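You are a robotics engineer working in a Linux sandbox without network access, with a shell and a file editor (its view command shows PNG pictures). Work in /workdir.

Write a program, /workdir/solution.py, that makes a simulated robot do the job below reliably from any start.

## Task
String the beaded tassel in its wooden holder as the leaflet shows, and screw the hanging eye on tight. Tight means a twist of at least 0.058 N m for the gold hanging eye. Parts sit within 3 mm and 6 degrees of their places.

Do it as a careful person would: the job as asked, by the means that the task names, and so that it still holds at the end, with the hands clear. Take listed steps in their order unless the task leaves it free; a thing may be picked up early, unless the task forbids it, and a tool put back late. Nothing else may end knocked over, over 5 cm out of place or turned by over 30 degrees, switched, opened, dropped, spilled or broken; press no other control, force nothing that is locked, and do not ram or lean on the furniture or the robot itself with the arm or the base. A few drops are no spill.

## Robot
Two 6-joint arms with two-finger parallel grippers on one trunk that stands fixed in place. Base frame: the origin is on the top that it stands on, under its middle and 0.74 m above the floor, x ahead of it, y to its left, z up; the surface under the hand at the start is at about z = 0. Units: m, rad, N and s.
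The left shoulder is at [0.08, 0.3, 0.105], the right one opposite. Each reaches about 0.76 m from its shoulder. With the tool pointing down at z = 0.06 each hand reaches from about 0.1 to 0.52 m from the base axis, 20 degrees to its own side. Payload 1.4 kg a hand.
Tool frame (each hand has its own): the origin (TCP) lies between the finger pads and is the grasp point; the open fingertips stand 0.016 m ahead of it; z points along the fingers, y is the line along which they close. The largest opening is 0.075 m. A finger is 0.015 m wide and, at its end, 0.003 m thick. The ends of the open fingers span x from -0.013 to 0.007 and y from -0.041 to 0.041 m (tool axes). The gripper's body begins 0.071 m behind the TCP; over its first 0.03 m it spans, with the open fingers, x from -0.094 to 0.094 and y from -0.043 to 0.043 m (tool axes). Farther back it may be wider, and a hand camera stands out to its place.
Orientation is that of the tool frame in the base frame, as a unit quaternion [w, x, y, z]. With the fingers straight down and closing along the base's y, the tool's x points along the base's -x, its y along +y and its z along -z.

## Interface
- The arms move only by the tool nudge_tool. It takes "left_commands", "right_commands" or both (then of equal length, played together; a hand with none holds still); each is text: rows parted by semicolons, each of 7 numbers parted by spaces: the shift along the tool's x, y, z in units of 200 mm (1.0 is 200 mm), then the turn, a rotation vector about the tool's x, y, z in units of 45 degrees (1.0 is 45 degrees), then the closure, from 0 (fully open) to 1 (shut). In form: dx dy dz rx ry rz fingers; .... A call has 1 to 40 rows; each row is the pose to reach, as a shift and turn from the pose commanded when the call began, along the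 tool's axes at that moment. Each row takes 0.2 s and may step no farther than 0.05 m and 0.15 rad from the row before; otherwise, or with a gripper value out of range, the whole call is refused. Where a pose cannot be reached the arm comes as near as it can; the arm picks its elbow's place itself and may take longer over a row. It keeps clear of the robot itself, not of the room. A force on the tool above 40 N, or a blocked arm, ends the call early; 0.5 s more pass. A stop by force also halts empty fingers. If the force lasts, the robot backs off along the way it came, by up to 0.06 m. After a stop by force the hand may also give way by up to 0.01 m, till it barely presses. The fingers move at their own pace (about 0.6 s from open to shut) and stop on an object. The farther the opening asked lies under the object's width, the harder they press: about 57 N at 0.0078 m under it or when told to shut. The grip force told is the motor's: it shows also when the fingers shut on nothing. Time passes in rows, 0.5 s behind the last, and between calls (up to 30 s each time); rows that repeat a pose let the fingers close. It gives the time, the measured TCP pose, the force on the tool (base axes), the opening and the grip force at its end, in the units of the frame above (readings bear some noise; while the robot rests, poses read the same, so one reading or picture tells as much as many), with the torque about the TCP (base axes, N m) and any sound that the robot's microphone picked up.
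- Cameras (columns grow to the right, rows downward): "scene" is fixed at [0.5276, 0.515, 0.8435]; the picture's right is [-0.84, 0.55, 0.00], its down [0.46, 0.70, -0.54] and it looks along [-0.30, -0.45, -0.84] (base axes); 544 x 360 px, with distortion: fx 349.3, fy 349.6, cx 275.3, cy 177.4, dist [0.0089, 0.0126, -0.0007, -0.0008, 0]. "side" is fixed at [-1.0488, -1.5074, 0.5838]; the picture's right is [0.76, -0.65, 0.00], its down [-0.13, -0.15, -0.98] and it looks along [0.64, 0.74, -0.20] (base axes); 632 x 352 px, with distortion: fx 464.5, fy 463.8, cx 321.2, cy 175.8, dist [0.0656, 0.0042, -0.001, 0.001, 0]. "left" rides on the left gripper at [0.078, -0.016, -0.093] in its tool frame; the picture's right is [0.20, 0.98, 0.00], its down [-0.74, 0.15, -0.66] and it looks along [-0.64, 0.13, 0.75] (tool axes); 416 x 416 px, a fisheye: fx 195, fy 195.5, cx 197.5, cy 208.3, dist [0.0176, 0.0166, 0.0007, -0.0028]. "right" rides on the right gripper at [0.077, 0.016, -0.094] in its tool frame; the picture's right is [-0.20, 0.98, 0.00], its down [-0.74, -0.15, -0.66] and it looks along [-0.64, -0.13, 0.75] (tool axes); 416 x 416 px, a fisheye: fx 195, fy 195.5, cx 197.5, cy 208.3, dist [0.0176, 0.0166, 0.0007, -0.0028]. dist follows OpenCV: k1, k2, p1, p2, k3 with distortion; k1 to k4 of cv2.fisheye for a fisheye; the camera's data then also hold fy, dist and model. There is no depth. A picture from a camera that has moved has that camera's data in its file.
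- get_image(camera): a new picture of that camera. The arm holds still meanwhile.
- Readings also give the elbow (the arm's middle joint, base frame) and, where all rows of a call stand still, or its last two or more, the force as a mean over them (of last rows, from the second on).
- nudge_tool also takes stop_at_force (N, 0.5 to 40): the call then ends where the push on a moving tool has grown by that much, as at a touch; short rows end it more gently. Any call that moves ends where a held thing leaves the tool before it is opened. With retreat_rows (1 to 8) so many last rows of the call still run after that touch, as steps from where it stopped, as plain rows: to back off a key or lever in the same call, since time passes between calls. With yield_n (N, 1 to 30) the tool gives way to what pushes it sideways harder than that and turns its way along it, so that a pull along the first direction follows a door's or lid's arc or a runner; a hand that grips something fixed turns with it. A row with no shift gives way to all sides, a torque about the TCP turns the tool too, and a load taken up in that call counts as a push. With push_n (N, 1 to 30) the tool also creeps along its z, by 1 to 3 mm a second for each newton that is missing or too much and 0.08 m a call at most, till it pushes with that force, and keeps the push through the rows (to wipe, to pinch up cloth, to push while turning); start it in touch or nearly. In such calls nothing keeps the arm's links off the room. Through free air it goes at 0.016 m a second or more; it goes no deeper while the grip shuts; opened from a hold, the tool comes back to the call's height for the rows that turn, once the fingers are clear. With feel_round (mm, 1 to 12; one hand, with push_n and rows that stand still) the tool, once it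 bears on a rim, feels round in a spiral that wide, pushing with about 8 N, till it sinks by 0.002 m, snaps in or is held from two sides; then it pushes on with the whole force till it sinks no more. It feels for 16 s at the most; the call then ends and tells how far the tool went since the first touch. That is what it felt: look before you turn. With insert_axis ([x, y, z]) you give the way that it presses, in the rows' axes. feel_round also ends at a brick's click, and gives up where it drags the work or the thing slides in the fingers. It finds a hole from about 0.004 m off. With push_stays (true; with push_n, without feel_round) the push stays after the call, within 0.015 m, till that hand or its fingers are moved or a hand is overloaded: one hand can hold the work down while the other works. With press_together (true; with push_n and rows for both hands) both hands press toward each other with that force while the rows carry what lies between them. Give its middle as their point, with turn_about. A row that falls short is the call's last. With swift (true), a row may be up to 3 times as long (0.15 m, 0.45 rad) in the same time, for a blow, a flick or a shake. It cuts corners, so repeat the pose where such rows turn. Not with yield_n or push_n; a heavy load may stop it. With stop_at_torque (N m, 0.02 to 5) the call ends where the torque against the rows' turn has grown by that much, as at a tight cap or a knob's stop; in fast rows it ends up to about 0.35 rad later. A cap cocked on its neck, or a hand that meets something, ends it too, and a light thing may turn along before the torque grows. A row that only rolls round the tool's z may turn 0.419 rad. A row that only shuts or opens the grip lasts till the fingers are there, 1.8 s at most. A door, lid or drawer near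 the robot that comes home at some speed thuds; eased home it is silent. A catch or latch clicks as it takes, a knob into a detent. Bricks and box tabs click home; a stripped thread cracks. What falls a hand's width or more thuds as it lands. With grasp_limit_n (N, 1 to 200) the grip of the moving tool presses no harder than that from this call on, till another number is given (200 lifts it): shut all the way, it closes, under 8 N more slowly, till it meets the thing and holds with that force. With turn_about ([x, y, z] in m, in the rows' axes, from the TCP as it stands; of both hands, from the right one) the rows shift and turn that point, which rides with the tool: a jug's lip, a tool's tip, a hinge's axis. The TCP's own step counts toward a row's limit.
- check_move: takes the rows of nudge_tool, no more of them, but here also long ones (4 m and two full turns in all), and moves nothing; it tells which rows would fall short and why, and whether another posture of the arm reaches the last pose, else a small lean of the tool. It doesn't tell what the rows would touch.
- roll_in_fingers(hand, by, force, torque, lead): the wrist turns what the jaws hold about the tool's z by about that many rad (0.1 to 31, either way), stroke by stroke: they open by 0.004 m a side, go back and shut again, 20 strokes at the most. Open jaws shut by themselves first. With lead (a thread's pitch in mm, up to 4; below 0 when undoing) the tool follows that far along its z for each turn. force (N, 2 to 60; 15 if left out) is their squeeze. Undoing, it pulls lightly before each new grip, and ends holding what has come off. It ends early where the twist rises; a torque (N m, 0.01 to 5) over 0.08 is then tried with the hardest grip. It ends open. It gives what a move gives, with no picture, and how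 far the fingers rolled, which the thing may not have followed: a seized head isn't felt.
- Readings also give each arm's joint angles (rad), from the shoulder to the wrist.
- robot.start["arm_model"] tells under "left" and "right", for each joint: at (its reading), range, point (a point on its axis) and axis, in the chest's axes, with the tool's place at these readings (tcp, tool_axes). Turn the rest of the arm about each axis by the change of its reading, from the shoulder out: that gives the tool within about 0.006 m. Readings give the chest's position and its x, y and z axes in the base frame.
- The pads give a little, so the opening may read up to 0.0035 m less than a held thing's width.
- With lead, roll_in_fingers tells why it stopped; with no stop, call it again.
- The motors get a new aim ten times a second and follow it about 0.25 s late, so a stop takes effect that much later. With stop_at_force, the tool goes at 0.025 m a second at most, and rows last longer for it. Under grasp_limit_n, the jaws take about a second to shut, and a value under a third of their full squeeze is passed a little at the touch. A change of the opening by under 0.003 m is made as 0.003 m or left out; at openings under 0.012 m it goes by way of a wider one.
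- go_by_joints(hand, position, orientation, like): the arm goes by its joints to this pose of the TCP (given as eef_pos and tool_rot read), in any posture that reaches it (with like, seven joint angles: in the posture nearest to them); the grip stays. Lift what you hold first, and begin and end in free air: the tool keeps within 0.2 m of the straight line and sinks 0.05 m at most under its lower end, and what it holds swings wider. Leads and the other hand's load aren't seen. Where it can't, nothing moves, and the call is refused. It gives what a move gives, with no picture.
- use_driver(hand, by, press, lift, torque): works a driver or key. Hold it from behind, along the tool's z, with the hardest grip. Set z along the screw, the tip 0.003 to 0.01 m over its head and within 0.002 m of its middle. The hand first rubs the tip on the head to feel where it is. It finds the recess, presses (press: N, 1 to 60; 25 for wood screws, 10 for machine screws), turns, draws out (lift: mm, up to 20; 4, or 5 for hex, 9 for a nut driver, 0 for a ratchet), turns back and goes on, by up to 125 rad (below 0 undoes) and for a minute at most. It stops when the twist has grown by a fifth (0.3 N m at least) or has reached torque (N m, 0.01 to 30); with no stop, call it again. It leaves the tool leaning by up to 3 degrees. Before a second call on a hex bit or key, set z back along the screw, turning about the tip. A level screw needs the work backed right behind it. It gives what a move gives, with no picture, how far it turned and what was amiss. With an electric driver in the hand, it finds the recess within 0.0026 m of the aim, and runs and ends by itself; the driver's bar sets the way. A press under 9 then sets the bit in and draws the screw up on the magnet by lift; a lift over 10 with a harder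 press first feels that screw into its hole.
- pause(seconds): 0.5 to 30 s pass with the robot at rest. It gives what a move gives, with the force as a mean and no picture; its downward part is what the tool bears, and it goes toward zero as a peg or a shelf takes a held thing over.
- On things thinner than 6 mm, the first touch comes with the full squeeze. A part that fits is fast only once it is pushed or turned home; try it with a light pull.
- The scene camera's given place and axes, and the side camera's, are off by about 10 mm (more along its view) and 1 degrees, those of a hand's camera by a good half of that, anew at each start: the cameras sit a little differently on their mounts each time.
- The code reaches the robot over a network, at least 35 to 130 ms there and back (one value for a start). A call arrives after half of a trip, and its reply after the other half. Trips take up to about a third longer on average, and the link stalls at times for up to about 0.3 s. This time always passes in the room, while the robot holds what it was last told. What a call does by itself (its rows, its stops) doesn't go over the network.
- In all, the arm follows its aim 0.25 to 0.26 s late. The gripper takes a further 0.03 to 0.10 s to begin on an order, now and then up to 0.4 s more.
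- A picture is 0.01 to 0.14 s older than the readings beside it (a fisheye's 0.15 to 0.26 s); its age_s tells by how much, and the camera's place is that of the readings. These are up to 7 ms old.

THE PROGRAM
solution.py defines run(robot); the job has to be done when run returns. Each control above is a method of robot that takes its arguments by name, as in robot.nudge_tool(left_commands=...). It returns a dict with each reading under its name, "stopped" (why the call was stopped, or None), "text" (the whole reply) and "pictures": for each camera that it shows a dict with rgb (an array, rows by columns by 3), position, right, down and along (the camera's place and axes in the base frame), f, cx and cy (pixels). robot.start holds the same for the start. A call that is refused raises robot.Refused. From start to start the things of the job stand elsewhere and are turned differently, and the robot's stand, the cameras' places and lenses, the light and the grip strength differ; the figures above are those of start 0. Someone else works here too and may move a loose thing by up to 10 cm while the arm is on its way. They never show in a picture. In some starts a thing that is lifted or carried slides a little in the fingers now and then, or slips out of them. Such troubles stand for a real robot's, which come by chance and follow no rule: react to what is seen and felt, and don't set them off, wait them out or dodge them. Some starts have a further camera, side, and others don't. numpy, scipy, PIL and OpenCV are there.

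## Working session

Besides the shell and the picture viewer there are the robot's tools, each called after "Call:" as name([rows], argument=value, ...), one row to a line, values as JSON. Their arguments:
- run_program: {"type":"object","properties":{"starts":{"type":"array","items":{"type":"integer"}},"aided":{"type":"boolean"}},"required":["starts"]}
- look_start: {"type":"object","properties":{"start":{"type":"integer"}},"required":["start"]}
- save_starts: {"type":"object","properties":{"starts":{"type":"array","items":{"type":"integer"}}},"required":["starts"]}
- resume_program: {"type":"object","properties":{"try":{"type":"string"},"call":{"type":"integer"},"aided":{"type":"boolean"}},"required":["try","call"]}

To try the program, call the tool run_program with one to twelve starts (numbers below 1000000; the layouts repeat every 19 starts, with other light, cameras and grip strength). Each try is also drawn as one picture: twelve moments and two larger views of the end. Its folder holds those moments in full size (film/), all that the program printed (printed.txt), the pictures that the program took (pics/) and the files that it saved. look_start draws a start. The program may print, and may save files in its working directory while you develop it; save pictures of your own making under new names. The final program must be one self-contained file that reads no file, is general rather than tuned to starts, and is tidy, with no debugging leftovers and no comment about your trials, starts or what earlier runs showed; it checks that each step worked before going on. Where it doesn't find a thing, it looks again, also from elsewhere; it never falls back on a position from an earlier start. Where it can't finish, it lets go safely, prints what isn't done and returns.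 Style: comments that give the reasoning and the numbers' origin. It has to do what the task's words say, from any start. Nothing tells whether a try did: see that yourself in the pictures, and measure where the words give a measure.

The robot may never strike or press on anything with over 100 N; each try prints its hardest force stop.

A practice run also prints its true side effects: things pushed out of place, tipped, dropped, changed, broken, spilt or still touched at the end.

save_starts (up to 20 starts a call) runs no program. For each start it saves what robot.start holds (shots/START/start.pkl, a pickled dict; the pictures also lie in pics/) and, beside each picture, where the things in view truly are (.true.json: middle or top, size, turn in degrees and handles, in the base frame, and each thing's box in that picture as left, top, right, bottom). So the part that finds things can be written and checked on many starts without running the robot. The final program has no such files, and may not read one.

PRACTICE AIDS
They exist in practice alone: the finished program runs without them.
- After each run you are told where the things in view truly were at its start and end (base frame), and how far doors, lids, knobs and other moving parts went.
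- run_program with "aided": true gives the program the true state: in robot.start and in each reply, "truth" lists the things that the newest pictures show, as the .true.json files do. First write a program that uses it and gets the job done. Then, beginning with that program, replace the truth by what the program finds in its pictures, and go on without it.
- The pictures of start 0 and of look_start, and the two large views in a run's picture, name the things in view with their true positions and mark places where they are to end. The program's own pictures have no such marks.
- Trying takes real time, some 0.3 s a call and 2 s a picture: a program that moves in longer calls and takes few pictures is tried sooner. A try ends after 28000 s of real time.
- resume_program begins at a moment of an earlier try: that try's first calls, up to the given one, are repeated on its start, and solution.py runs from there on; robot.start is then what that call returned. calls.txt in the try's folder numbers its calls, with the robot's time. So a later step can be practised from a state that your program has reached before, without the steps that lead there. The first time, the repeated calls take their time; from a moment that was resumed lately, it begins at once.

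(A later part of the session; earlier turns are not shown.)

```bash
cd /workdir/dev; cat p3_things.py p4_hand.py p6_plan.py
```

```text
# ---------------------------------------------------------------- the parts

@dataclass(eq=False)
class Kind:
    """A sort of part. Its z is the tassel's axis. Its origin is `height` above its foot, `radius` from its side."""
    name: str
    tint: str
    radius: float
    height: float
    shape: list
    balls: list  # (x, y, z, radius) in mm: what the arms keep away from

    def rise(self, lying):
        return self.radius if lying else self.height


def bead(name, tint, diameter, height, foot, top, belly=0.0, power=2.7):
    """A barrel whose ends have `foot` and `top` times its diameter, widest at `belly` (-1 to 1) of its height."""
    along = np.sin(np.linspace(-1, 1, 13) * math.pi / 2)
    taper = np.where(along < belly, (1 - foot) * abs((along - belly) / (1 + belly)) ** power,
                     (1 - top) * abs((along - belly) / (1 - belly)) ** power)
    shape = [revolve(zip(diameter / 2 * (1 - taper), height / 2 * along), tint)]
    return Kind(name, tint, diameter / 2 * MM, height / 2 * MM, shape, [(0, 0, 0, diameter / 2)])


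def hoop(radius, wire, middle):
    """An upright ring in the x-z plane."""
    tube = revolve([(radius + wire * math.cos(a), wire * math.sin(a)) for a in np.arange(8) * math.pi / 4], count=32)
    return Piece(tube.points[:, [0, 2, 1]] + middle, "gold")


CAP = bead("gold bell cap", "gold", 38.8, 16, 0.86, 0.79, belly=-0.4)
MOULD = bead("red cord mould", "red", 36.5, 24, 0.68, 0.68)
SPACER = bead("gold spacer ring", "gold", 23.3, 9, 0.88, 0.88, power=8)
GREEN = bead("green bead", "green", 28.2, 21, 0.71, 0.71)
WHITE = bead("white bead", "white", 23.2, 18, 0.75, 0.75)
BLACK = bead("black bead", "black", 19.4, 15, 0.77, 0.77)
BEADS = [CAP, MOULD, SPACER, GREEN, SPACER, WHITE, BLACK]  # the leaflet's steps 3 to 9
EITHER_WAY = BEADS[1:]  # these are the same at both ends

EYE_RING = 14.2 * MM * UP  # the middle of the ring, from that of the knurled barrel
EYE = Kind("gold hanging eye", "gold", 9.3 * MM, 6.2 * MM,
           [revolve([(8.7, -6.2), (9.3, -5.6), (9.3, 4.7), (8.6, 6.2)], "gold"), hoop(8.4, 1.7, EYE_RING)],
           [(0, 0, 0, 11), (0, 0, 14, 10)])
SKIRT_TOP, ROD_TIP = 38 * MM, 158 * MM  # above the skirt's origin


def rod(start):
    """The skirt's rod from this height up; what it comes out of hides its lower end."""
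    piece = revolve([(2, start / MM), (2, 156), (1.4, 157.4), (0.3, 158)], "gold", count=16)
    piece.cut[:16] = True
    return piece


SKIRT = Kind("red tassel skirt", "red", 18 * MM, 40 * MM,
             [revolve([(16.6, -40), (17.6, -38), (17.5, -15), (16.6, 2), (14.8, 9), (12.2, 13)], "red"),
              revolve([(12.2, 13), (12.2, 24)]),
              revolve([(12.2, 24), (15, 28), (17.2, 33), (15.7, 38)], "red"), rod(SKIRT_TOP)],
             [(0, 0, z, 20) for z in (-25, 0, 25)] + [(0, 0, z, 5) for z in range(48, 160, 10)])
SEAT, RIM = 8 * MM, 40 * MM  # the floor and the rim of the holder's cup, above the table
HOLDER = Kind("wooden holder", "wood", 27 * MM, 15 * MM,
              [block((-15, -34.5, 34.5, -50, 50), (-7.5, -34.5, 34.5, -50, 50), tint="wood"),
               revolve([(27, -7.5), (27, 24), (26, 25)], "wood")],
              [(0, 0, 8, 32)] + [(x, y, -25, 22) for x in (-20, 20) for y in (-35, 0, 35)])
KINDS = [HOLDER, SKIRT, CAP, MOULD, SPACER, GREEN, WHITE, BLACK, EYE]


# ---------------------------------------------------------------- the hands

OPEN = 0.075
# Per joint, in rad: how far the command has to lead to overcome friction, and the play in the gear.
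FRICTION = np.array([8.5, 9.0, 21.0, 17.5, 17.0, 17.5]) * 1e-3
FRICTION_PER_LOAD = np.array([0, 1.5, 0, 0, 0, 0]) * 1e-3  # per N m: only the shoulder's load varies much
DROOP = np.array([0, -3.5, -3.5, 0, 0, 0]) * 1e-3
BACKLASH = np.array([0.11, 0.05, 0.0, 0.06, 0.13, 0.18]) * DEG
JERK = np.array([2, 3, 5, 3, 2.5, 3]) * 1e-3  # by how much a joint misses a small step
FEW_JOINTS = np.array([moved for moved in itertools.product((0, 1), repeat=6) if 0 < sum(moved) < 4])
LINK_MASS = np.array([1.24, 0.85, 0.46, 0.9])  # kg: upper arm, forearm, wrist link, gripper
# An arm's flaws: six joint offsets, the give of the three pitch joints per N m, the camera's shift and turn on
# the gripper, and the shift and tilt of the arm's foot on the table.
USUAL_FLAWS = np.concatenate([np.zeros(6), np.full(3, 0.14 * DEG), np.zeros(11)])
FLAW_SPREAD = np.concatenate([np.array([0.7, 1.2, 1.2, 2, 2, 2.5]) * DEG, np.full(3, 0.05 * DEG), np.full(3, 6 * MM),
                              np.full(3, 0.6 * DEG), np.full(3, 5 * MM), np.full(2, 1.2 * DEG)])


class Setback(Exception):
    """A step failed. It may work at another try."""


class Dropped(Setback):
    """The load has left the fingers."""


def fingertips(gap):
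    """The last 16 mm of the fingers: wedges, straight on the camera's side. Their outline calibrates the camera."""
    half, pieces = gap / 2 / MM, []
    for side in (1, -1):
        pieces.append(block((16, -4.8, 6, side * half, side * (half + 2.7)),
                            (0, -19.1, 6.3, side * half, side * (half + 5.4)), tint="black"))
        pieces[-1].cut[4:] = True
    return pieces


@functools.lru_cache(maxsize=None)
def gripper(gap_mm):
    """Fingers, rail and motor in the tool's axes."""
    pieces = fingertips(gap_mm * MM)
    for side in (1, -1):
        inner, ribs = side * gap_mm / 2, [side * (gap_mm / 2 + thick) for thick in (5.4, 6.5, 22, 23.5)]
        pieces.append(block((0, -19.1, 6.3, inner, ribs[0]), (-14, -31, 6.5, inner, ribs[1])))
        pieces.append(block((-14, -31, 6.5, inner, ribs[1]), (-47, -62, 7, inner, ribs[2]),
                            (-70, -94, 7.5, inner, ribs[3])))
    motor = revolve([(31, -170), (31, -90)], count=12).points - 44 * MM * X
    return pieces + [block((-63, -94, 8, -43, 43), (-90, -94, 8, -43, 43)), Piece(motor)]


class Hand:
    """An arm with its gripper and camera. `links` are the joints' true angles, `q` those that the motors read."""

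    def __init__(self, robot, name):
        self.robot, self.name = robot, name
        self.arm = Kinematics(robot.start["arm_model"][name], np.array(robot.start["chest position"]))
        self.flaws = USUAL_FLAWS.copy()
        self.play = np.zeros(6)
        self.extra_lead = np.zeros((3, 6))  # what friction lately took beyond the table, by way of motion
        self.q = self.other = self.mount = self.load = None
        self.read(robot.start)
        self.aim, self.closure = self.reading, 0.0

    def read(self, reply):
        w, *xyz = reply[self.name + "_tool_rot"]
        self.reading = Pose(np.array(reply[self.name + "_eef_pos"]), Rotation.from_quat([*xyz, w]).as_matrix())
        q = self.arm.inverse(self.reading.at, self.reading.axes)  # finer than the joint readings
        if self.q is not None:
            self.play = np.clip(self.play + q - self.q, -BACKLASH, BACKLASH)
        self.q, self.gap = q, reply[self.name + "_finger_gap"]
        self.force, self.torque = (np.array(reply[f"{self.name}_{key}"]) for key in ("force", "torque"))

    def weight(self, q):
        """Gravity's torque on each joint."""
        points = self.arm.chain(q)[0]
        out = (points * level(self.arm.side * q[..., :1])).sum(-1)
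        middles = (out[..., :-1] + out[..., 1:]) / 2
        torque = np.zeros(q.shape)
        for k in range(3):
            torque[..., k + 1] = 9.81 * ((middles[..., k:] - out[..., k:k + 1]) @ LINK_MASS[k:])
        return torque

    def bend(self, q, flaws):
        return flaws[:6] + self.weight(q) * np.concatenate([[0], flaws[6:9], [0, 0]])

    def camera(self, flaws):
        """The camera's pose in the tool's axes."""
        return Pose(self.mount.at + flaws[9:12], turn(flaws[12:15]) @ self.mount.axes)

    def foot(self, flaws):
        """The move that takes the arm from where it is said to stand to where it stands."""
        tilt = turn([*flaws[18:], 0])
        return Pose(self.arm.base + flaws[15:18] - tilt @ self.arm.base, tilt)

    def place(self, links, flaws=None):
        """The tool's true pose, or poses, at these angles."""
        return self.foot(self.flaws if flaws is None else flaws) @ Pose(*self.arm.forward(links))

    @property
    def links(self):
        return self.q - self.play + self.bend(self.q, self.flaws)

    @property
    def tool(self):
        return self.place(self.links)

    def balls(self, links):
        """The arm, the camera and its stalk, and what is held, as balls: their centres and their radii."""
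        (points, axes), foot = self.arm.chain(links), self.foot(self.flaws)
        riding = [(85, 17 * self.arm.side, -102, 17), (55, 12 * self.arm.side, -105, 9), (25, 0, -112, 9)]
        riding = np.array(riding, float) * MM
        if self.load:
            held = np.array(self.load.kind.balls) * MM
            riding = np.vstack([riding, np.column_stack([self.load.pose(held[:, :3]), held[:, 3]])])
        share = np.linspace(0, 1, 6)[1:, None]
        arm = [points[..., k:k + 1, :] * (1 - share) + points[..., k + 1:k + 2, :] * share for k in (1, 0)]
        centres = [points[..., -1:, :] + riding[:, :3] @ np.swapaxes(axes, -1, -2), points[..., 3:4, :]] + arm
        return foot(np.concatenate(centres, -2)), np.concatenate([riding[:, 3], np.full(11, 42 * MM)])

    def solve(self, pose):
        local = self.foot(self.flaws).inverse() @ pose
        return self.arm.inverse(local.at, local.axes)

    def slack(self, links):
        return self.arm.slack(links - self.flaws[:6])

    def lead(self, q, way):
        """How far beyond q the command has to lie for joints that move this way (-1, 0 or 1) to end at q."""
        friction = FRICTION + FRICTION_PER_LOAD * abs(self.weight(q))
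        return DROOP + way * friction + self.extra_lead[way, np.arange(6)]

    def rows(self, poses):
        steps = [self.aim.inverse() @ pose for pose in poses]
        numbers = [(*step.at / 0.2, *turn_vector(step.axes) / (45 * DEG), self.closure) for step in steps]
        return {self.name + "_commands": "; ".join(" ".join(f"{value:.6f}" for value in row) for row in numbers)}

    def send(self, poses, closure=None, **options):
        """Command the poses, with rows put in between where a step is too long."""
        self.closure = self.closure if closure is None else closure
        rows, last = [], self.aim
        for pose in poses:
            shift, spin = pose.at - last.at, turn_vector(pose.axes @ last.axes.T)
            count = int(max(length(shift) / 0.048, length(spin) / 0.145)) + 1
            rows += [Pose(last.at + shift * k / count, turn(spin * k / count) @ last.axes)
                     for k in range(1, count + 1)]
            last = pose
        for first in range(0, len(rows), 40):
            reply = self.robot.nudge_tool(**self.rows(rows[first:first + 40]), **options)
            self.aim = rows[first:first + 40][-1]
            self.read(reply)
            self.other.read(reply)
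            # Friction and a load leave the tool up to 30 mm from its command; beyond that the move was cut short.
            stopped = reply["stopped"] or length(self.reading.at - self.aim.at) > 45 * MM and "it fell short"
            if stopped:
                self.rest()
            if self.load and (self.gap < 0.5 * self.load.width or "left the tool" in str(stopped)):
                kind, self.load = self.load.kind, None
                raise Dropped(f"the {kind.name} slipped out of the {self.name} hand")
            if stopped:
                raise Setback(f"the {self.name} arm stopped: {stopped}")

    def rest(self):
        """Command the pose where the hand stands. After a stop this is how to know the command again."""
        *xyz, w = Rotation.from_matrix(self.reading.axes).as_quat()
        self.aim = self.reading
        with contextlib.suppress(self.robot.Refused):  # close to the other arm it declines even this
            self.read(self.robot.go_by_joints(hand=self.name, position=list(self.aim.at), orientation=[w, *xyz],
                                              like=list(np.insert(self.q, 2, 0.0))))

    def drive(self, path, closure=None, free=True):
        """Go through true joint angles, a row each. Each joint is led by its friction the way that it moves.
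        Where the hand moves `free` of any touch, what it misses its goal by tells more about that friction."""
        if np.isnan(path).any():
            raise Setback(f"the {self.name} arm is too short for that")
        last, q, way, poses = self.links, self.q, np.zeros(6, int), []
        for links in path:
            moves = abs(links - last) > 1e-3
            way = np.where(moves, np.sign(links - last), way).astype(int)
            last = np.where(moves, links, last)
            q = np.where(moves, last - self.bend(last - self.flaws[:6], self.flaws) + BACKLASH * way, q)
            poses.append(Pose(*self.arm.forward(q + self.lead(q, way))))
        self.send(poses + poses[-1:], closure)
        if free and abs(q - self.q).max() < 0.02:  # beyond that something was in the way
            self.extra_lead[way, np.arange(6)] += np.clip(q - self.q, -0.008, 0.008) * abs(way) * 0.5
            self.extra_lead = np.clip(self.extra_lead, -0.012, 0.012)

    def sweep(self, corners, closure=None):
        """Go briskly through the corners, straight in joint space, easing in and out."""
        path = []
        for start, goal in zip([self.links] + corners[:-1], corners):
            points = self.arm.chain(np.linspace(start, goal, 8))[0][:, -1]
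            count = int(max(length(np.diff(points, axis=0)).sum() / 0.028, length(goal - start) / 0.09)) + 2
            path += [start + (goal - start) * (1 - math.cos(math.pi * k / count)) / 2 for k in range(1, count + 1)]
        self.drive(path, closure)

    def move(self, goal, step=0.012, free=True):
        """Go straight to a pose. Returns by how much the hand is short of it."""
        start = self.tool
        shift, spin = goal.at - start.at, turn_vector(goal.axes @ start.axes.T)
        count = int(max(length(shift), length(spin) * 0.15) / step) + 1
        share = np.arange(1, count + 1)[:, None] / count
        self.drive(self.solve(Pose(start.at + share * shift, turn(share * spin) @ start.axes)), free=free)
        return goal.at - self.tool.at

    def shift(self, way, step=0.012, free=True):
        return self.move(self.tool.shifted(way), step, free)

    def back_off(self, distance, rise):
        """Draw the open fingers back from round the tassel."""
        self.shift(rise * UP - distance * unit(np.cross(self.tool.axes[:, 1], UP)))

    def home_in(self, point, target, within=0.4 * MM, height=0.15):
        """Bring a point of the tool to the target's place, and keep the tool near the target's axes. `height` is
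        how much z counts. Each joint that moves adds its jerk, so as few as will do are moved."""
        weights = np.array([1, 1, height, 0.02, 0.02, 0.004])
        for _ in range(4):
            miss = np.append(target.at - self.tool(point), turn_vector(target.axes @ self.tool.axes.T)) * weights
            if length(miss[:3]) < within:
                break
            rates = weights[:, None] * self.arm.jacobian(self.links, point) * FEW_JOINTS[:, None]
            steps = np.linalg.pinv(rates) @ miss
            cost = 3 * length(apply(rates, steps) - miss) + length((rates * JERK).reshape(len(rates), -1))
            self.drive([self.links + steps[cost.argmin()]])

    def objection(self, path):
        """Why the robot would not follow this path, as where it comes too near to itself; empty if it would."""
        path = np.asarray(path)[np.unique(np.linspace(0, len(path) - 1, 24).astype(int))]
        poses = [Pose(*self.arm.forward(links - self.bend(links, self.flaws))) for links in path]
        try:
            reply = self.robot.check_move(**self.rows(poses))
        except self.robot.Refused as refusal:
            return f"refused: {refusal}"
        return reply["text"] if self.name + " hand would fall short" in reply else ""

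    def accepts(self, links):
        """Whether the robot would take this posture by any way."""
        return "no clear posture" not in self.objection(np.linspace(self.links, links, 12))

    def grip(self, gap, force=None):
        """Open the fingers to the gap, or shut them with the force."""
        options = {} if force is None else {"grasp_limit_n": force}
        self.load = self.load if force else None
        self.send([self.aim] * 3, float(np.clip(1 - gap / OPEN, 0, 1)), **options)

    def look(self):
        """A picture, with the camera where the calibration puts it and the hands marked as hiding things."""
        view = View(self.robot.get_image(camera=self.name)["pictures"][self.name])
        if self.mount is None:
            self.mount = self.reading.inverse() @ view.camera
        view.hand, view.q, view.play = self, self.q, self.play
        view.camera = self.tool @ self.camera(self.flaws)
        view.blockers = [(hand.tool, gripper(round(hand.gap / MM))) for hand in (self, self.other)]
        return view


# ---------------------------------------------------------------- getting about

# The scene camera's mast stands between the arms.
MAST = [(0, 0, 20, 52), (0, 0, 70, 45)] + [(-0.15 * z, 0, z, 25) for z in range(110, 600, 35)]
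# The gripper as balls, for the other arm to keep away from.
GRIPPER_BALLS = ([(0, y, 6, 13) for y in (-36, -18, 0, 18, 36)]
                 + [(x, y, z, radius) for y in (-36, -12, 12, 36)
                    for x, z, radius in ((-12, -16, 20), (-10, -44, 20), (-42, -46, 20))]
                 + [(x, y, -76, 19) for x in (-81, -56, -31, -6) for y in (-30, 0, 30)]
                 + [(-44, 0, z, 34) for z in (-105, -130, -155)])
ROOM = 20 * MM  # kept free round the arms on their way: they cut corners, and the map is good to some mm only
JOINT_COST = np.array([1, 1, 1, 0.6, 0.4, 0.2])


def placed(balls, pose):
    balls = np.array(balls, float) * MM
    return np.column_stack([pose(balls[:, :3]), balls[:, 3]])


class Planner:
    def __init__(self, scene):
        self.scene = scene
        self.built = np.zeros((0, 4))  # the tassel as far as it stands
        self.random = np.random.default_rng(0)

    def obstacles(self, hand, without, other):
        balls = [placed(thing.kind.balls, thing.pose) for thing in self.scene.things
                 if not thing.gone and thing.worth > 0.6 and thing not in without]
        balls += [placed(MAST, Pose(np.zeros(3)))] + ([] if self in without else [self.built])
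        balls.append(placed([(0, 0, z, 55) for z in (-75, -25)], Pose(hand.other.arm.base)))
        if other is not None:
            balls += [np.column_stack(hand.other.balls(other)), placed(GRIPPER_BALLS, hand.other.place(other))]
        return np.vstack(balls)

    def clearance(self, hand, links, gap, without=(), other=None, floor=True):
        """The room round the hand and its arm in each posture; below zero where a joint cannot go there.
        The other arm counts if its posture is given."""
        room = np.full(len(links), -1.0)
        slack = hand.slack(links) - 0.045  # friction makes the command lead by up to 0.04 rad
        fine = slack > -0.2
        if not fine.any():
            return room
        tool, (centres, radii) = hand.place(links[fine]), hand.balls(links[fine])
        balls, pieces = self.obstacles(hand, without, other), gripper(round(gap / MM))
        local = (balls[:, :3] - tool.at[:, None]) @ tool.axes
        corners = tool.at[:, None] + np.vstack([piece.points for piece in pieces]) @ np.swapaxes(tool.axes, 1, 2)
        rooms = [piece.distance(local) - balls[:, 3] for piece in pieces]
        rooms.append((length(centres[:, :, None] - balls[:, :3]) - balls[:, 3]).min(-1) - radii)
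        rooms.append(corners[:, 0 if floor else 16:, 2])  # without the floor, the fingertips may touch the table
        rooms.append((centres[..., 2] - radii)[:, :3 if not floor else None])
        # The robot itself keeps its camera some 0.1 m from the axis of the arm's foot.
        foot = centres[:, :1] - hand.arm.base
        rooms.append(np.hypot(length(foot[..., :2]), np.maximum(foot[..., 2], 0)) - 75 * MM)
        if self.scene.leaflet:
            rooms += [self.scene.leaflet.distance(corners), self.scene.leaflet.distance(centres) - radii]
        rooms.append(np.where(slack < 0, 0.1 * slack, np.inf)[fine, None])  # graded, so that the way out shows
        room[fine] = np.concatenate(rooms, axis=1).min(1)
        return room

    def route(self, hand, goal):
        """Corners of a short free way in joint space. Random postures serve as waypoints; only ways tried are checked."""
        ends = np.array([hand.links, goal])
        at_ends = np.maximum(self.clearance(hand, ends, hand.gap, other=hand.other.links), -0.03)

        def free(links):
            # Near its ends the way needs no more room than they have.
            away = length((links[:, None] - ends) * JOINT_COST)
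            needed = np.minimum(ROOM, (at_ends - 1.5 * MM + 0.04 * away).min(1))
            return (self.clearance(hand, links, hand.gap, other=hand.other.links) > needed) | (away.min(1) < 0.02)

        def between(a, b):
            return np.linspace(a, b, int(length((b - a) * JOINT_COST) / 0.03) + 2)

        if not hand.accepts(goal):
            return None
        for count, spread in ((0, 0), (300, 0.25), (500, 0.45)):
            drawn = (ends[0] + np.clip(self.random.uniform(-0.3, 1.3, (count, 1)), 0, 1) * (ends[1] - ends[0])
                     + self.random.normal(0, spread, (count, 6)) * self.random.uniform(0.3, 1.3, (count, 1)))
            nodes = np.vstack([ends, drawn[free(drawn)][:120]]) if count else ends
            cost = length((nodes[:, None] - nodes) * JOINT_COST) + 0.15  # a corner costs time, too
            checked, objections = set(), 0
            for _ in range(400):
                distance, before = dijkstra(cost, indices=1, return_predecessors=True)
                if np.isinf(distance[0]) or objections > 10:
                    break
                way = [0]
                while way[-1] != 1:
                    way.append(before[way[-1]])
                legs = list(zip(way, way[1:]))
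                blocked = next((leg for leg in legs if leg not in checked
                                and not free(between(*nodes[list(leg)])).all()), None)
                checked.update(legs[:legs.index(blocked)] if blocked else legs)
                if not blocked:
                    if not hand.objection(np.vstack([between(*nodes[list(leg)]) for leg in legs])):
                        return list(nodes[way[1:]])
                    objections += 1
                    blocked = max(legs, key=lambda leg: cost[leg])
                cost[blocked] = cost[blocked[::-1]] = np.inf
        return None

    def travel(self, hand, goals, cost=(0,), tries=5):
        """Go to the cheapest of these postures that can be got to, and return its number; None if there is none."""
        for k in np.argsort(cost)[:tries]:
            corners = self.route(hand, goals[k]) if np.isfinite(cost[k]) else None
            say('   no route', hand.name, k, cost[k]) if corners is None and np.isfinite(cost[k]) else None  #D
            if corners:
                try:
                    hand.sweep(corners)
                    return k
                except Dropped:
                    raise
                except Setback as setback:
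                    print(setback)
        return None
```

```bash
cd /workdir/dev; cat p5_scene.py dbg.py ex.py lg.sh
```

```text
# ---------------------------------------------------------------- what stands where

TIP_POINTS = np.array([[0, 39, 16], [0, -39, 16]]) * MM  # of the open fingers
LYING = np.array([[0.0, 0, 1], [1, 0, 0], [0, 1, 0]])  # a part's axis along the base's x


def table_axes(heading, lying):
    return about(UP, heading) @ (LYING if lying else np.eye(3))


@dataclass(eq=False)
class Sighting:
    view: View
    kind: Kind
    pose: Pose  # in the camera's axes, so that it gains from every later calibration
    worth: float

    def on_table(self):
        """The pose where the line of sight meets the part's height: better than its apparent size tells."""
        pose, eye = self.view.camera @ self.pose, self.view.camera.at
        at = eye + (pose.at - eye) * (self.kind.rise(pose.lying) - eye[2]) / (pose.at[2] - eye[2])
        return Pose(at, table_axes(bearing(pose.axes[:, 2]), True) if pose.lying else np.eye(3))


@dataclass(eq=False)
class Thing:
    kind: Kind
    pose: Pose
    certain: bool = True  # whether it is known to stand or to lie as its pose says
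    gone: bool = False  # taken or moved: its old place still serves the calibration
    sightings: list = field(default_factory=list)

    @property
    def worth(self):
        return sum(sighting.worth for sighting in self.sightings)


def colour_masks(view):
    image = cv2.GaussianBlur(view.image, (0, 0), 0.7)
    light = image.mean(-1)
    warm, yellow = ((image[..., k] - image[..., k + 1]) / (3 * light + 0.15) for k in (0, 1))
    grey = (abs(warm) < 0.06) & (abs(yellow) < 0.06)
    # Each bound lies about halfway between that colour's values and the nearest other's.
    return {"gold": (yellow > 0.09) & (warm > 0) & (warm < 0.75 * yellow), "red": warm > 0.25,
            "green": (warm < -0.08) & (yellow > 0.06), "white": grey & (light > 1.25), "black": grey & (light < 0.5),
            "wood": (yellow > 0.05) & (warm > 0.8 * yellow) & (warm < 0.25), "table": grey & (abs(light - 0.9) < 0.4)}


def on_bench(at):
    return -0.05 < at[0] < 0.62 and -0.45 < at[1] < 0.62


def guesses(view, kind, centre, lying):
    """Poses from which to fit a part that stands, or lies, with its blob at this pixel."""
    at = view.on_level(centre, kind.rise(lying))
    if not on_bench(at) or length(at - view.camera.at) > 0.6:
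        return []
    step = 22.5 if kind is SKIRT else 45
    yaws = np.arange(0, 360 if lying else 180 if kind is HOLDER else 1, step) * DEG
    offset = 0.35 * EYE_RING if kind is EYE else 0 * UP  # from the origin to the middle of the blob
    return [Pose(at - axes @ offset, axes) for axes in table_axes(yaws, lying)]


def recognise(view, masks, kind, attitudes, centre, area=None):
    """Try one kind of part on a blob of its colour, or without an area where the part is expected."""
    best = None
    for guess in itertools.chain(*(guesses(view, kind, centre, lying) for lying in attitudes)):
        body = guess(np.concatenate([piece.points for piece in kind.shape if piece.tint == kind.tint]))
        full = cv2.contourArea(cv2.convexHull(np.float32(view.project(body))))
        if area and not (0.2 if kind is WHITE else 0.35) < area / max(full, 1) < 1.6:  # white is grey in its shade
            continue
        reach, distance = float(np.clip(round(0.25 * math.sqrt(full)), 3, 12)), length(guess.at - view.camera.at)
        tilt = np.array([1.5, 1.5, 20] if kind is HOLDER else [3, 3, 20] if guess.lying else [1.5] * 3) * DEG
        fit = view.fit(kind.shape, guess, 0.08 * distance, tilt, (reach, (reach + 2) // 2, 2, 2))
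        # By its apparent size it has to be about as far off as the table is.
        score = fit.support - 1.5 * abs(math.log(length(fit.pose.at - view.camera.at) / distance))
        if kind is EYE:  # its outline is much the same either way round, but the ring has a hole
            barrel, hole = view.sample(view.image, view.project(fit.pose([0 * UP, 1.1 * EYE_RING]))) @ TINTS["gold"]
            score *= hole < barrel
        if fit.seen > 0.6 and score > 0.55 and (best is None or score > best[0]):
            best = score, fit, full
    if best is None:
        return None
    score, fit, full = best
    # A real part has table round it; its likeness on the leaflet has paper.
    points, normals, tints = view.outline(kind.shape, fit.pose)
    points, normals = fit.pose(points[tints == kind.tint]), normals[tints == kind.tint]
    around = (view.project(points) + 3.5 * normals)[view.visible(points, 4 * MM)]
    if len(around) < 6 or view.sample(np.float32(masks["table"]), around).mean() < 0.4:
        return None
    worth = (score - 0.5) * 2 * fit.seen * min(1, math.sqrt(full) / 25)
    return Sighting(view, kind, view.camera.inverse() @ fit.pose, worth)


def detect(view, kinds):
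    """The parts on the table in a picture. `kinds` tells of each whether it may stand (False) or lie (True)."""
    masks, found = colour_masks(view), []
    for tint in sorted({kind.tint for kind in kinds}):
        _, _, stats, centres = cv2.connectedComponentsWithStats(np.uint8(masks[tint]))
        for area, centre in zip(stats[1:, cv2.CC_STAT_AREA], centres[1:]):
            if area > 20 and view.visible(view.on_level(centre[None], 10 * MM))[0]:
                tries = [recognise(view, masks, kind, kinds[kind], centre, area) for kind in kinds if kind.tint == tint]
                found += sorted(filter(None, tries), key=lambda sighting: sighting.worth)[-1:]
    return found


class Scene:
    """The map of the table. The same sightings calibrate the arms, whose readings are some degrees off."""

    def __init__(self, hands):
        self.hands, self.views, self.things, self.tips = hands, [], [], {}
        self.kinds = {kind: [kind is EYE] for kind in KINDS}  # those still on the table; only the eye comes lying
        self.leaflet = None

    def find_fingertips(self, view):
        hand = view.hand
        tool, view.blockers = view.camera @ hand.camera(hand.flaws).inverse(), view.blockers[1:]
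        fit = view.fit(fingertips(hand.gap), tool, 6 * MM, 0.6 * DEG, (14, 8, 4, 2, 2))
        view.blockers.insert(0, (fit.pose, gripper(round(hand.gap / MM))))
        if fit.support > 0.7:
            self.tips.setdefault(hand, []).append(view.camera.local(fit.pose(TIP_POINTS)))

    def tumbled(self, kind):
        """From now on a part of this kind may turn up on its side as well as on its foot."""
        self.kinds[kind] = [False, True]

    def note(self, view, gate=12 * MM, expected=None):
        """Enter what a picture shows, and return those things."""
        self.views.append(view)
        kinds = dict(self.kinds)
        if expected and expected.certain:
            kinds[expected.kind] = [expected.pose.lying]
        things = [self.enter(sighting, gate) for sighting in detect(view, kinds)]
        if expected and expected not in things:  # in the gripper's shadow its colour may not stand out
            kind = expected.kind
            sighting = recognise(view, colour_masks(view), kind, kinds[kind], view.project(expected.pose.at))
            things += [self.enter(sighting, gate)] if sighting else []
        return things

    def enter(self, sighting, gate):
        pose = sighting.on_table()
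        gate += 0.02 * length(sighting.pose.at)
        same = [thing for thing in self.standing(sighting.kind) if length(thing.pose.at - pose.at) < gate]
        if not same:
            same = [Thing(sighting.kind, pose, len(self.kinds[sighting.kind]) == 1)]
            self.things.append(same[0])
        same[0].sightings.append(sighting)
        return same[0]

    def regroup(self, gate):
        sightings = [sighting for thing in self.things for sighting in thing.sightings]
        self.things = []
        for sighting in sorted(sightings, key=lambda sighting: -sighting.worth):
            self.enter(sighting, gate)

    def standing(self, kind):
        """What may be parts of this kind, the surest first."""
        return sorted((thing for thing in self.things if thing.kind is kind and not thing.gone),
                      key=lambda thing: -thing.worth)

    def cameras(self, hand, views, flaws):
        q, play = np.array([view.q for view in views]), np.array([view.play for view in views])
        tool, mount = hand.place(q - play + hand.bend(q, flaws), flaws), hand.camera(flaws)
        return tool.at + tool.axes @ mount.at, tool.axes @ mount.axes

    def calibrate(self, rounds=2):
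        """Adjust both arms' flaws and the things' places till all lines of sight agree."""
        things = [thing for thing in self.things if len(thing.sightings) > 1]
        each = len(USUAL_FLAWS)
        count = 2 * each + 2 * len(things)
        for _ in range(rounds):
            knowledge, pull = np.eye(count), np.zeros(count)  # in units of FLAW_SPREAD, and of m for the places
            for number, hand in enumerate(self.hands):
                own = slice(each * number, each * (number + 1))
                pull[own] = (USUAL_FLAWS - hand.flaws) / FLAW_SPREAD
                rates, misses = self.misses(hand, things, own, count)
                weight = np.repeat(1 / (1 + (misses ** 2).sum(1) / 6), 3)
                knowledge += rates.T * weight @ rates
                pull -= rates.T * weight @ misses.ravel()
            step = np.linalg.solve(knowledge, pull)
            for hand, change in zip(self.hands, step[:2 * each].reshape(2, -1)):
                hand.flaws = hand.flaws + change * FLAW_SPREAD
            for thing, change in zip(things, step[2 * each:].reshape(-1, 2)):
                thing.pose = thing.pose.shifted([*change, 0])
        for hand in self.hands:
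            views = [view for view in self.views if view.hand is hand]
            for view, at, axes in zip(views, *self.cameras(hand, views, hand.flaws)) if views else ():
                view.camera = Pose(at, axes)

    def misses(self, hand, things, own, count):
        """By how many standard deviations one hand's sightings miss their things, and the derivatives of that."""
        pairs = [(k, sighting) for k, thing in enumerate(things) for sighting in thing.sightings
                 if sighting.view.hand is hand]
        tips = np.median(self.tips[hand], axis=0)
        which = np.array([k for k, _ in pairs], int)
        places = np.array([thing.pose.at for thing in things]).reshape(-1, 3)[which]
        seen = np.array([sighting.pose.at for _, sighting in pairs]).reshape(-1, 3)
        distance, sight = length(seen)[:, None], unit(seen)
        across = np.hypot(0.5 * MM, 0.002 * distance)  # the gears' play, and 0.4 px

        def miss(flaws, shift):
            fingers = (hand.camera(flaws).local(TIP_POINTS) - tips) / (0.3 * MM)
            if not pairs:
                return fingers
            at, axes = self.cameras(hand, [sighting.view for _, sighting in pairs], flaws)
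            local = apply(np.swapaxes(axes, 1, 2), places + shift - at)
            size = np.log(length(local)[:, None] / distance) / 0.08  # the apparent size tells little
            return np.vstack([(unit(local) - sight) * distance / across + sight * size, fingers])

        base = miss(hand.flaws, 0)
        rates = np.zeros(base.shape + (count,))
        rates[..., own] = np.stack([miss(hand.flaws + 1e-3 * step, 0) - base for step in np.diag(FLAW_SPREAD)], -1) / 1e-3
        for axis, step in enumerate((X, Y)):
            rates[np.arange(len(pairs)), :, count - 2 * (len(things) - which) + axis] = (miss(hand.flaws, 1e-5 * step) - base)[:-2] / 1e-5
        return rates.reshape(-1, count), base

    def find_leaflet(self):
        """Find the 0.42 m long foot of the bright card on a plan of the table, and put a wedge there."""
        cell = 5 * MM
        plan = np.stack(np.meshgrid(np.arange(0.2, 0.9, cell), np.arange(-0.7, 0.8, cell), [0.0], indexing="ij"), -1)
        spots = plan.reshape(-1, 3)
        total, count = np.zeros(len(spots)), np.full(len(spots), 0.5)
        for view in self.views:
            clear = view.visible(spots)
            light = view.sample(view.image.min(-1), view.project(plan[:, :, 0])).ravel()
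            total += clear * np.clip(light - 1, 0, 0.4)
            count += clear
        bright = np.float32(total / count).reshape(plan.shape[:2])
        best = -1.0, None
        for yaw in np.arange(-40, 41, 2) * DEG:
            behind, along, _ = np.moveaxis(np.insert(np.mgrid[-50:51, -50:51].transpose(1, 2, 0), 2, 0, -1) * cell
                                           @ about(UP, yaw), -1, 0)
            near = (abs(behind) < 0.02) & (abs(along) < 0.21)
            match = cv2.filter2D(bright, -1, np.float32(near * np.sign(behind)) / near.sum())
            if match.max() > best[0]:
                best = match.max(), Pose(spots[match.argmax()], about(UP, yaw))
        self.leaflet = Piece(best[1](block((0, 0, 190, -215, 215), (265, 70, 190, -215, 215)).points))


import pickle as _pk
np.set_printoptions(precision=2,suppress=True,linewidth=190)
class Rec:
    """Records pictures and replies of a development run."""
    def __init__(s,robot): s.r=robot; s.start=robot.start; s.Refused=robot.Refused; s.log=[]; s.moves=[]; s.last=robot.start; s.truth=robot.start.get('truth'); s.n=0; s.tag=''
    def __getattr__(s,name):
        def call(**kw):
            r=getattr(s.r,name)(**kw); s.n+=1
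            if r.get('truth'): s.truth=r['truth']+[t for t in s.truth or [] if t['name'] not in [u['name'] for u in r['truth']]]
            if name=='get_image' and kw['camera']=='scene': pass
            elif name=='get_image': s.log.append(dict(n=s.n,tag=s.tag,cam=kw['camera'],pic=r['pictures'][kw['camera']],truth=r.get('truth'),read={k:v for k,v in s.last.items() if k not in('pictures','truth','text')}))
            elif 'time' in r:
                s.last=r; s.moves.append(dict(n=s.n,name=name,**{k:v for k,v in r.items() if k not in('pictures','truth','text')}))
                if r.get('stopped'): print('   [%d] STOP'%s.n,r['stopped'][:200])
                for line in r['text'].split('\n'):
                    if 'sound' in line.lower() or 'hear' in line.lower(): print('   [%d]'%s.n,line[:200])
            return r
        return call
    def true(s,name,near=None):
        T=[t for t in s.truth if name in t['name']]
        if near is not None: T.sort(key=lambda t:np.linalg.norm(np.array(t['centre'])-near))
        return T[0] if T else None
    def save(s,**kw): _pk.dump(dict(log=s.log,moves=s.moves,drives=DRIVES,start=s.start,**kw),open('log.pkl','wb'))
_look=Hand.look
def _logged_look(self):
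    v=_look(self); e=self.robot.log[-1]; e.update(q=self.q,play=self.play,gap=self.gap,oq=self.other.q,oplay=self.other.play,ogap=self.other.gap,flaws=self.flaws,oflaws=self.other.flaws,mount=(self.mount.at,self.mount.axes)); v.n=self.robot.n; return v
Hand.look=_logged_look
def report(robot,scene):
    T=robot.start.get('truth') or []
    for th in scene.things:
        if th.gone: continue
        c=[t for t in T if t['name']==th.kind.name]; off=th.pose([0,0,0.0095]) if th.kind is EYE else th.pose.at
        say('  %-17s n=%d w=%.1f'%(th.kind.name,len(th.sightings),th.worth),th.pose.at[:2]*1e3,min(((off-t['centre'])[:2]*1e3 for t in c),key=length) if c else '')
def tr(robot,kind,near):
    t=robot.true(kind.name,near) if robot.truth else None
    return t and 'TRUE %s tilt %s yaw %s'%(t['centre'],t['tilt'],t['yaw'])
def say(*a,**k): print(*a,**k,file=_LOG); _LOG.flush()
_LOG=open('log.txt','w')
_print=print
def print(*a,**k):
    _print(*a,**k)
    if 'file' not in k: _print(*a,**k,file=_LOG)
def _rebuild(name): return object.__new__(globals()[name])
class _P(_pk.Pickler):
    def persistent_id(s,o):
        if isinstance(o,Kind): return ('kind',o.name)
        if isinstance(o,Rec): return ('robot','')
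        if isinstance(o,type) and globals().get(o.__name__) is o and o.__name__ in('Job','Hand','Scene','Planner','Thing','Sighting','Pose','View','Piece','Kinematics','Load','Stroke'): return ('class',o.__name__)
        if isinstance(o,np.ndarray) and o.ndim==3 and o.shape[0]>300: return ('none','')
def checkpoint(job):
    with open('state_%d.pkl'%(job.robot.n+job.robot.base),'wb') as f: _P(f).dump(job)
    say('CHECKPOINT',job.robot.n+job.robot.base,'t=%.0f'%job.robot.last['time'])
def restore(robot,path):
    class U(_pk.Unpickler):
        def persistent_load(s,p): return {'kind':lambda:next(k for k in KINDS if k.name==p[1]),'robot':lambda:robot,'class':lambda:globals()[p[1]],'none':lambda:None}[p[0]]()
    robot.base=int(path.split('_')[-1][:-4]); return U(open(path,'rb')).load()
Rec.base=0
_drive=Hand.drive; _send=Hand.send
def _logged_drive(self,path,closure=None,free=True):
    e=dict(n=self.robot.n,hand=self.name,q0=self.q,l0=self.links,path=np.array(path),extra=self.extra_lead.copy(),free=free,load=self.load and self.load.kind.name)
    _drive(self,path,closure,free); e.update(q1=self.q,l1=self.links,aim=self.arm.inverse(self.aim.at,self.aim.axes),w=self.weight(self.q)); DRIVES.append(e)
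Hand.drive=_logged_drive; DRIVES=[]
_objection=Hand.objection; _SEEN={}
def _logged_objection(self,path):
    import re
    t=_objection(self,path)
    if t:
        key=re.sub(r'[\d.,\- ]+','',t); _SEEN[key]=_SEEN.get(key,0)+1
        if _SEEN[key]<2: say('    [%d] OBJECTION'%self.robot.n,t.replace('\n',' | ')[:300])
    return t
Hand.objection=_logged_objection
def state(robot,hand,tag,extra=''):
    if not robot.truth: say(tag,extra); return
    robot.get_image(camera='scene'); e,s=robot.true('eye'),robot.true('skirt')
    say(tag,'eye',e['centre'],e['tilt'],'sk',s['centre'][2],s['yaw'],'rel',round(wrap((e['yaw']-s['yaw'])*DEG)/DEG),extra)
#!/bin/bash
# lg.sh RUN from to : log lines between call numbers
python3 - "$@" <<'PY'
import sys,re,glob
n=0;lo,hi=int(sys.argv[2]),int(sys.argv[3]); full=len(sys.argv)>4
for l in open(glob.glob('/workdir/runs/'+sys.argv[1]+'/log.txt')[0]):
    m=re.search(r'\[(\d+)\]|CHECKPOINT (\d+)',l)
    if m: n=int(m.group(1) or m.group(2))
    if lo<=n<=hi and (full or not l.startswith('    ')): print(re.sub(' +',' ',l.rstrip()).replace('[ ','[').replace(' ]',']')[:210])
PY
```

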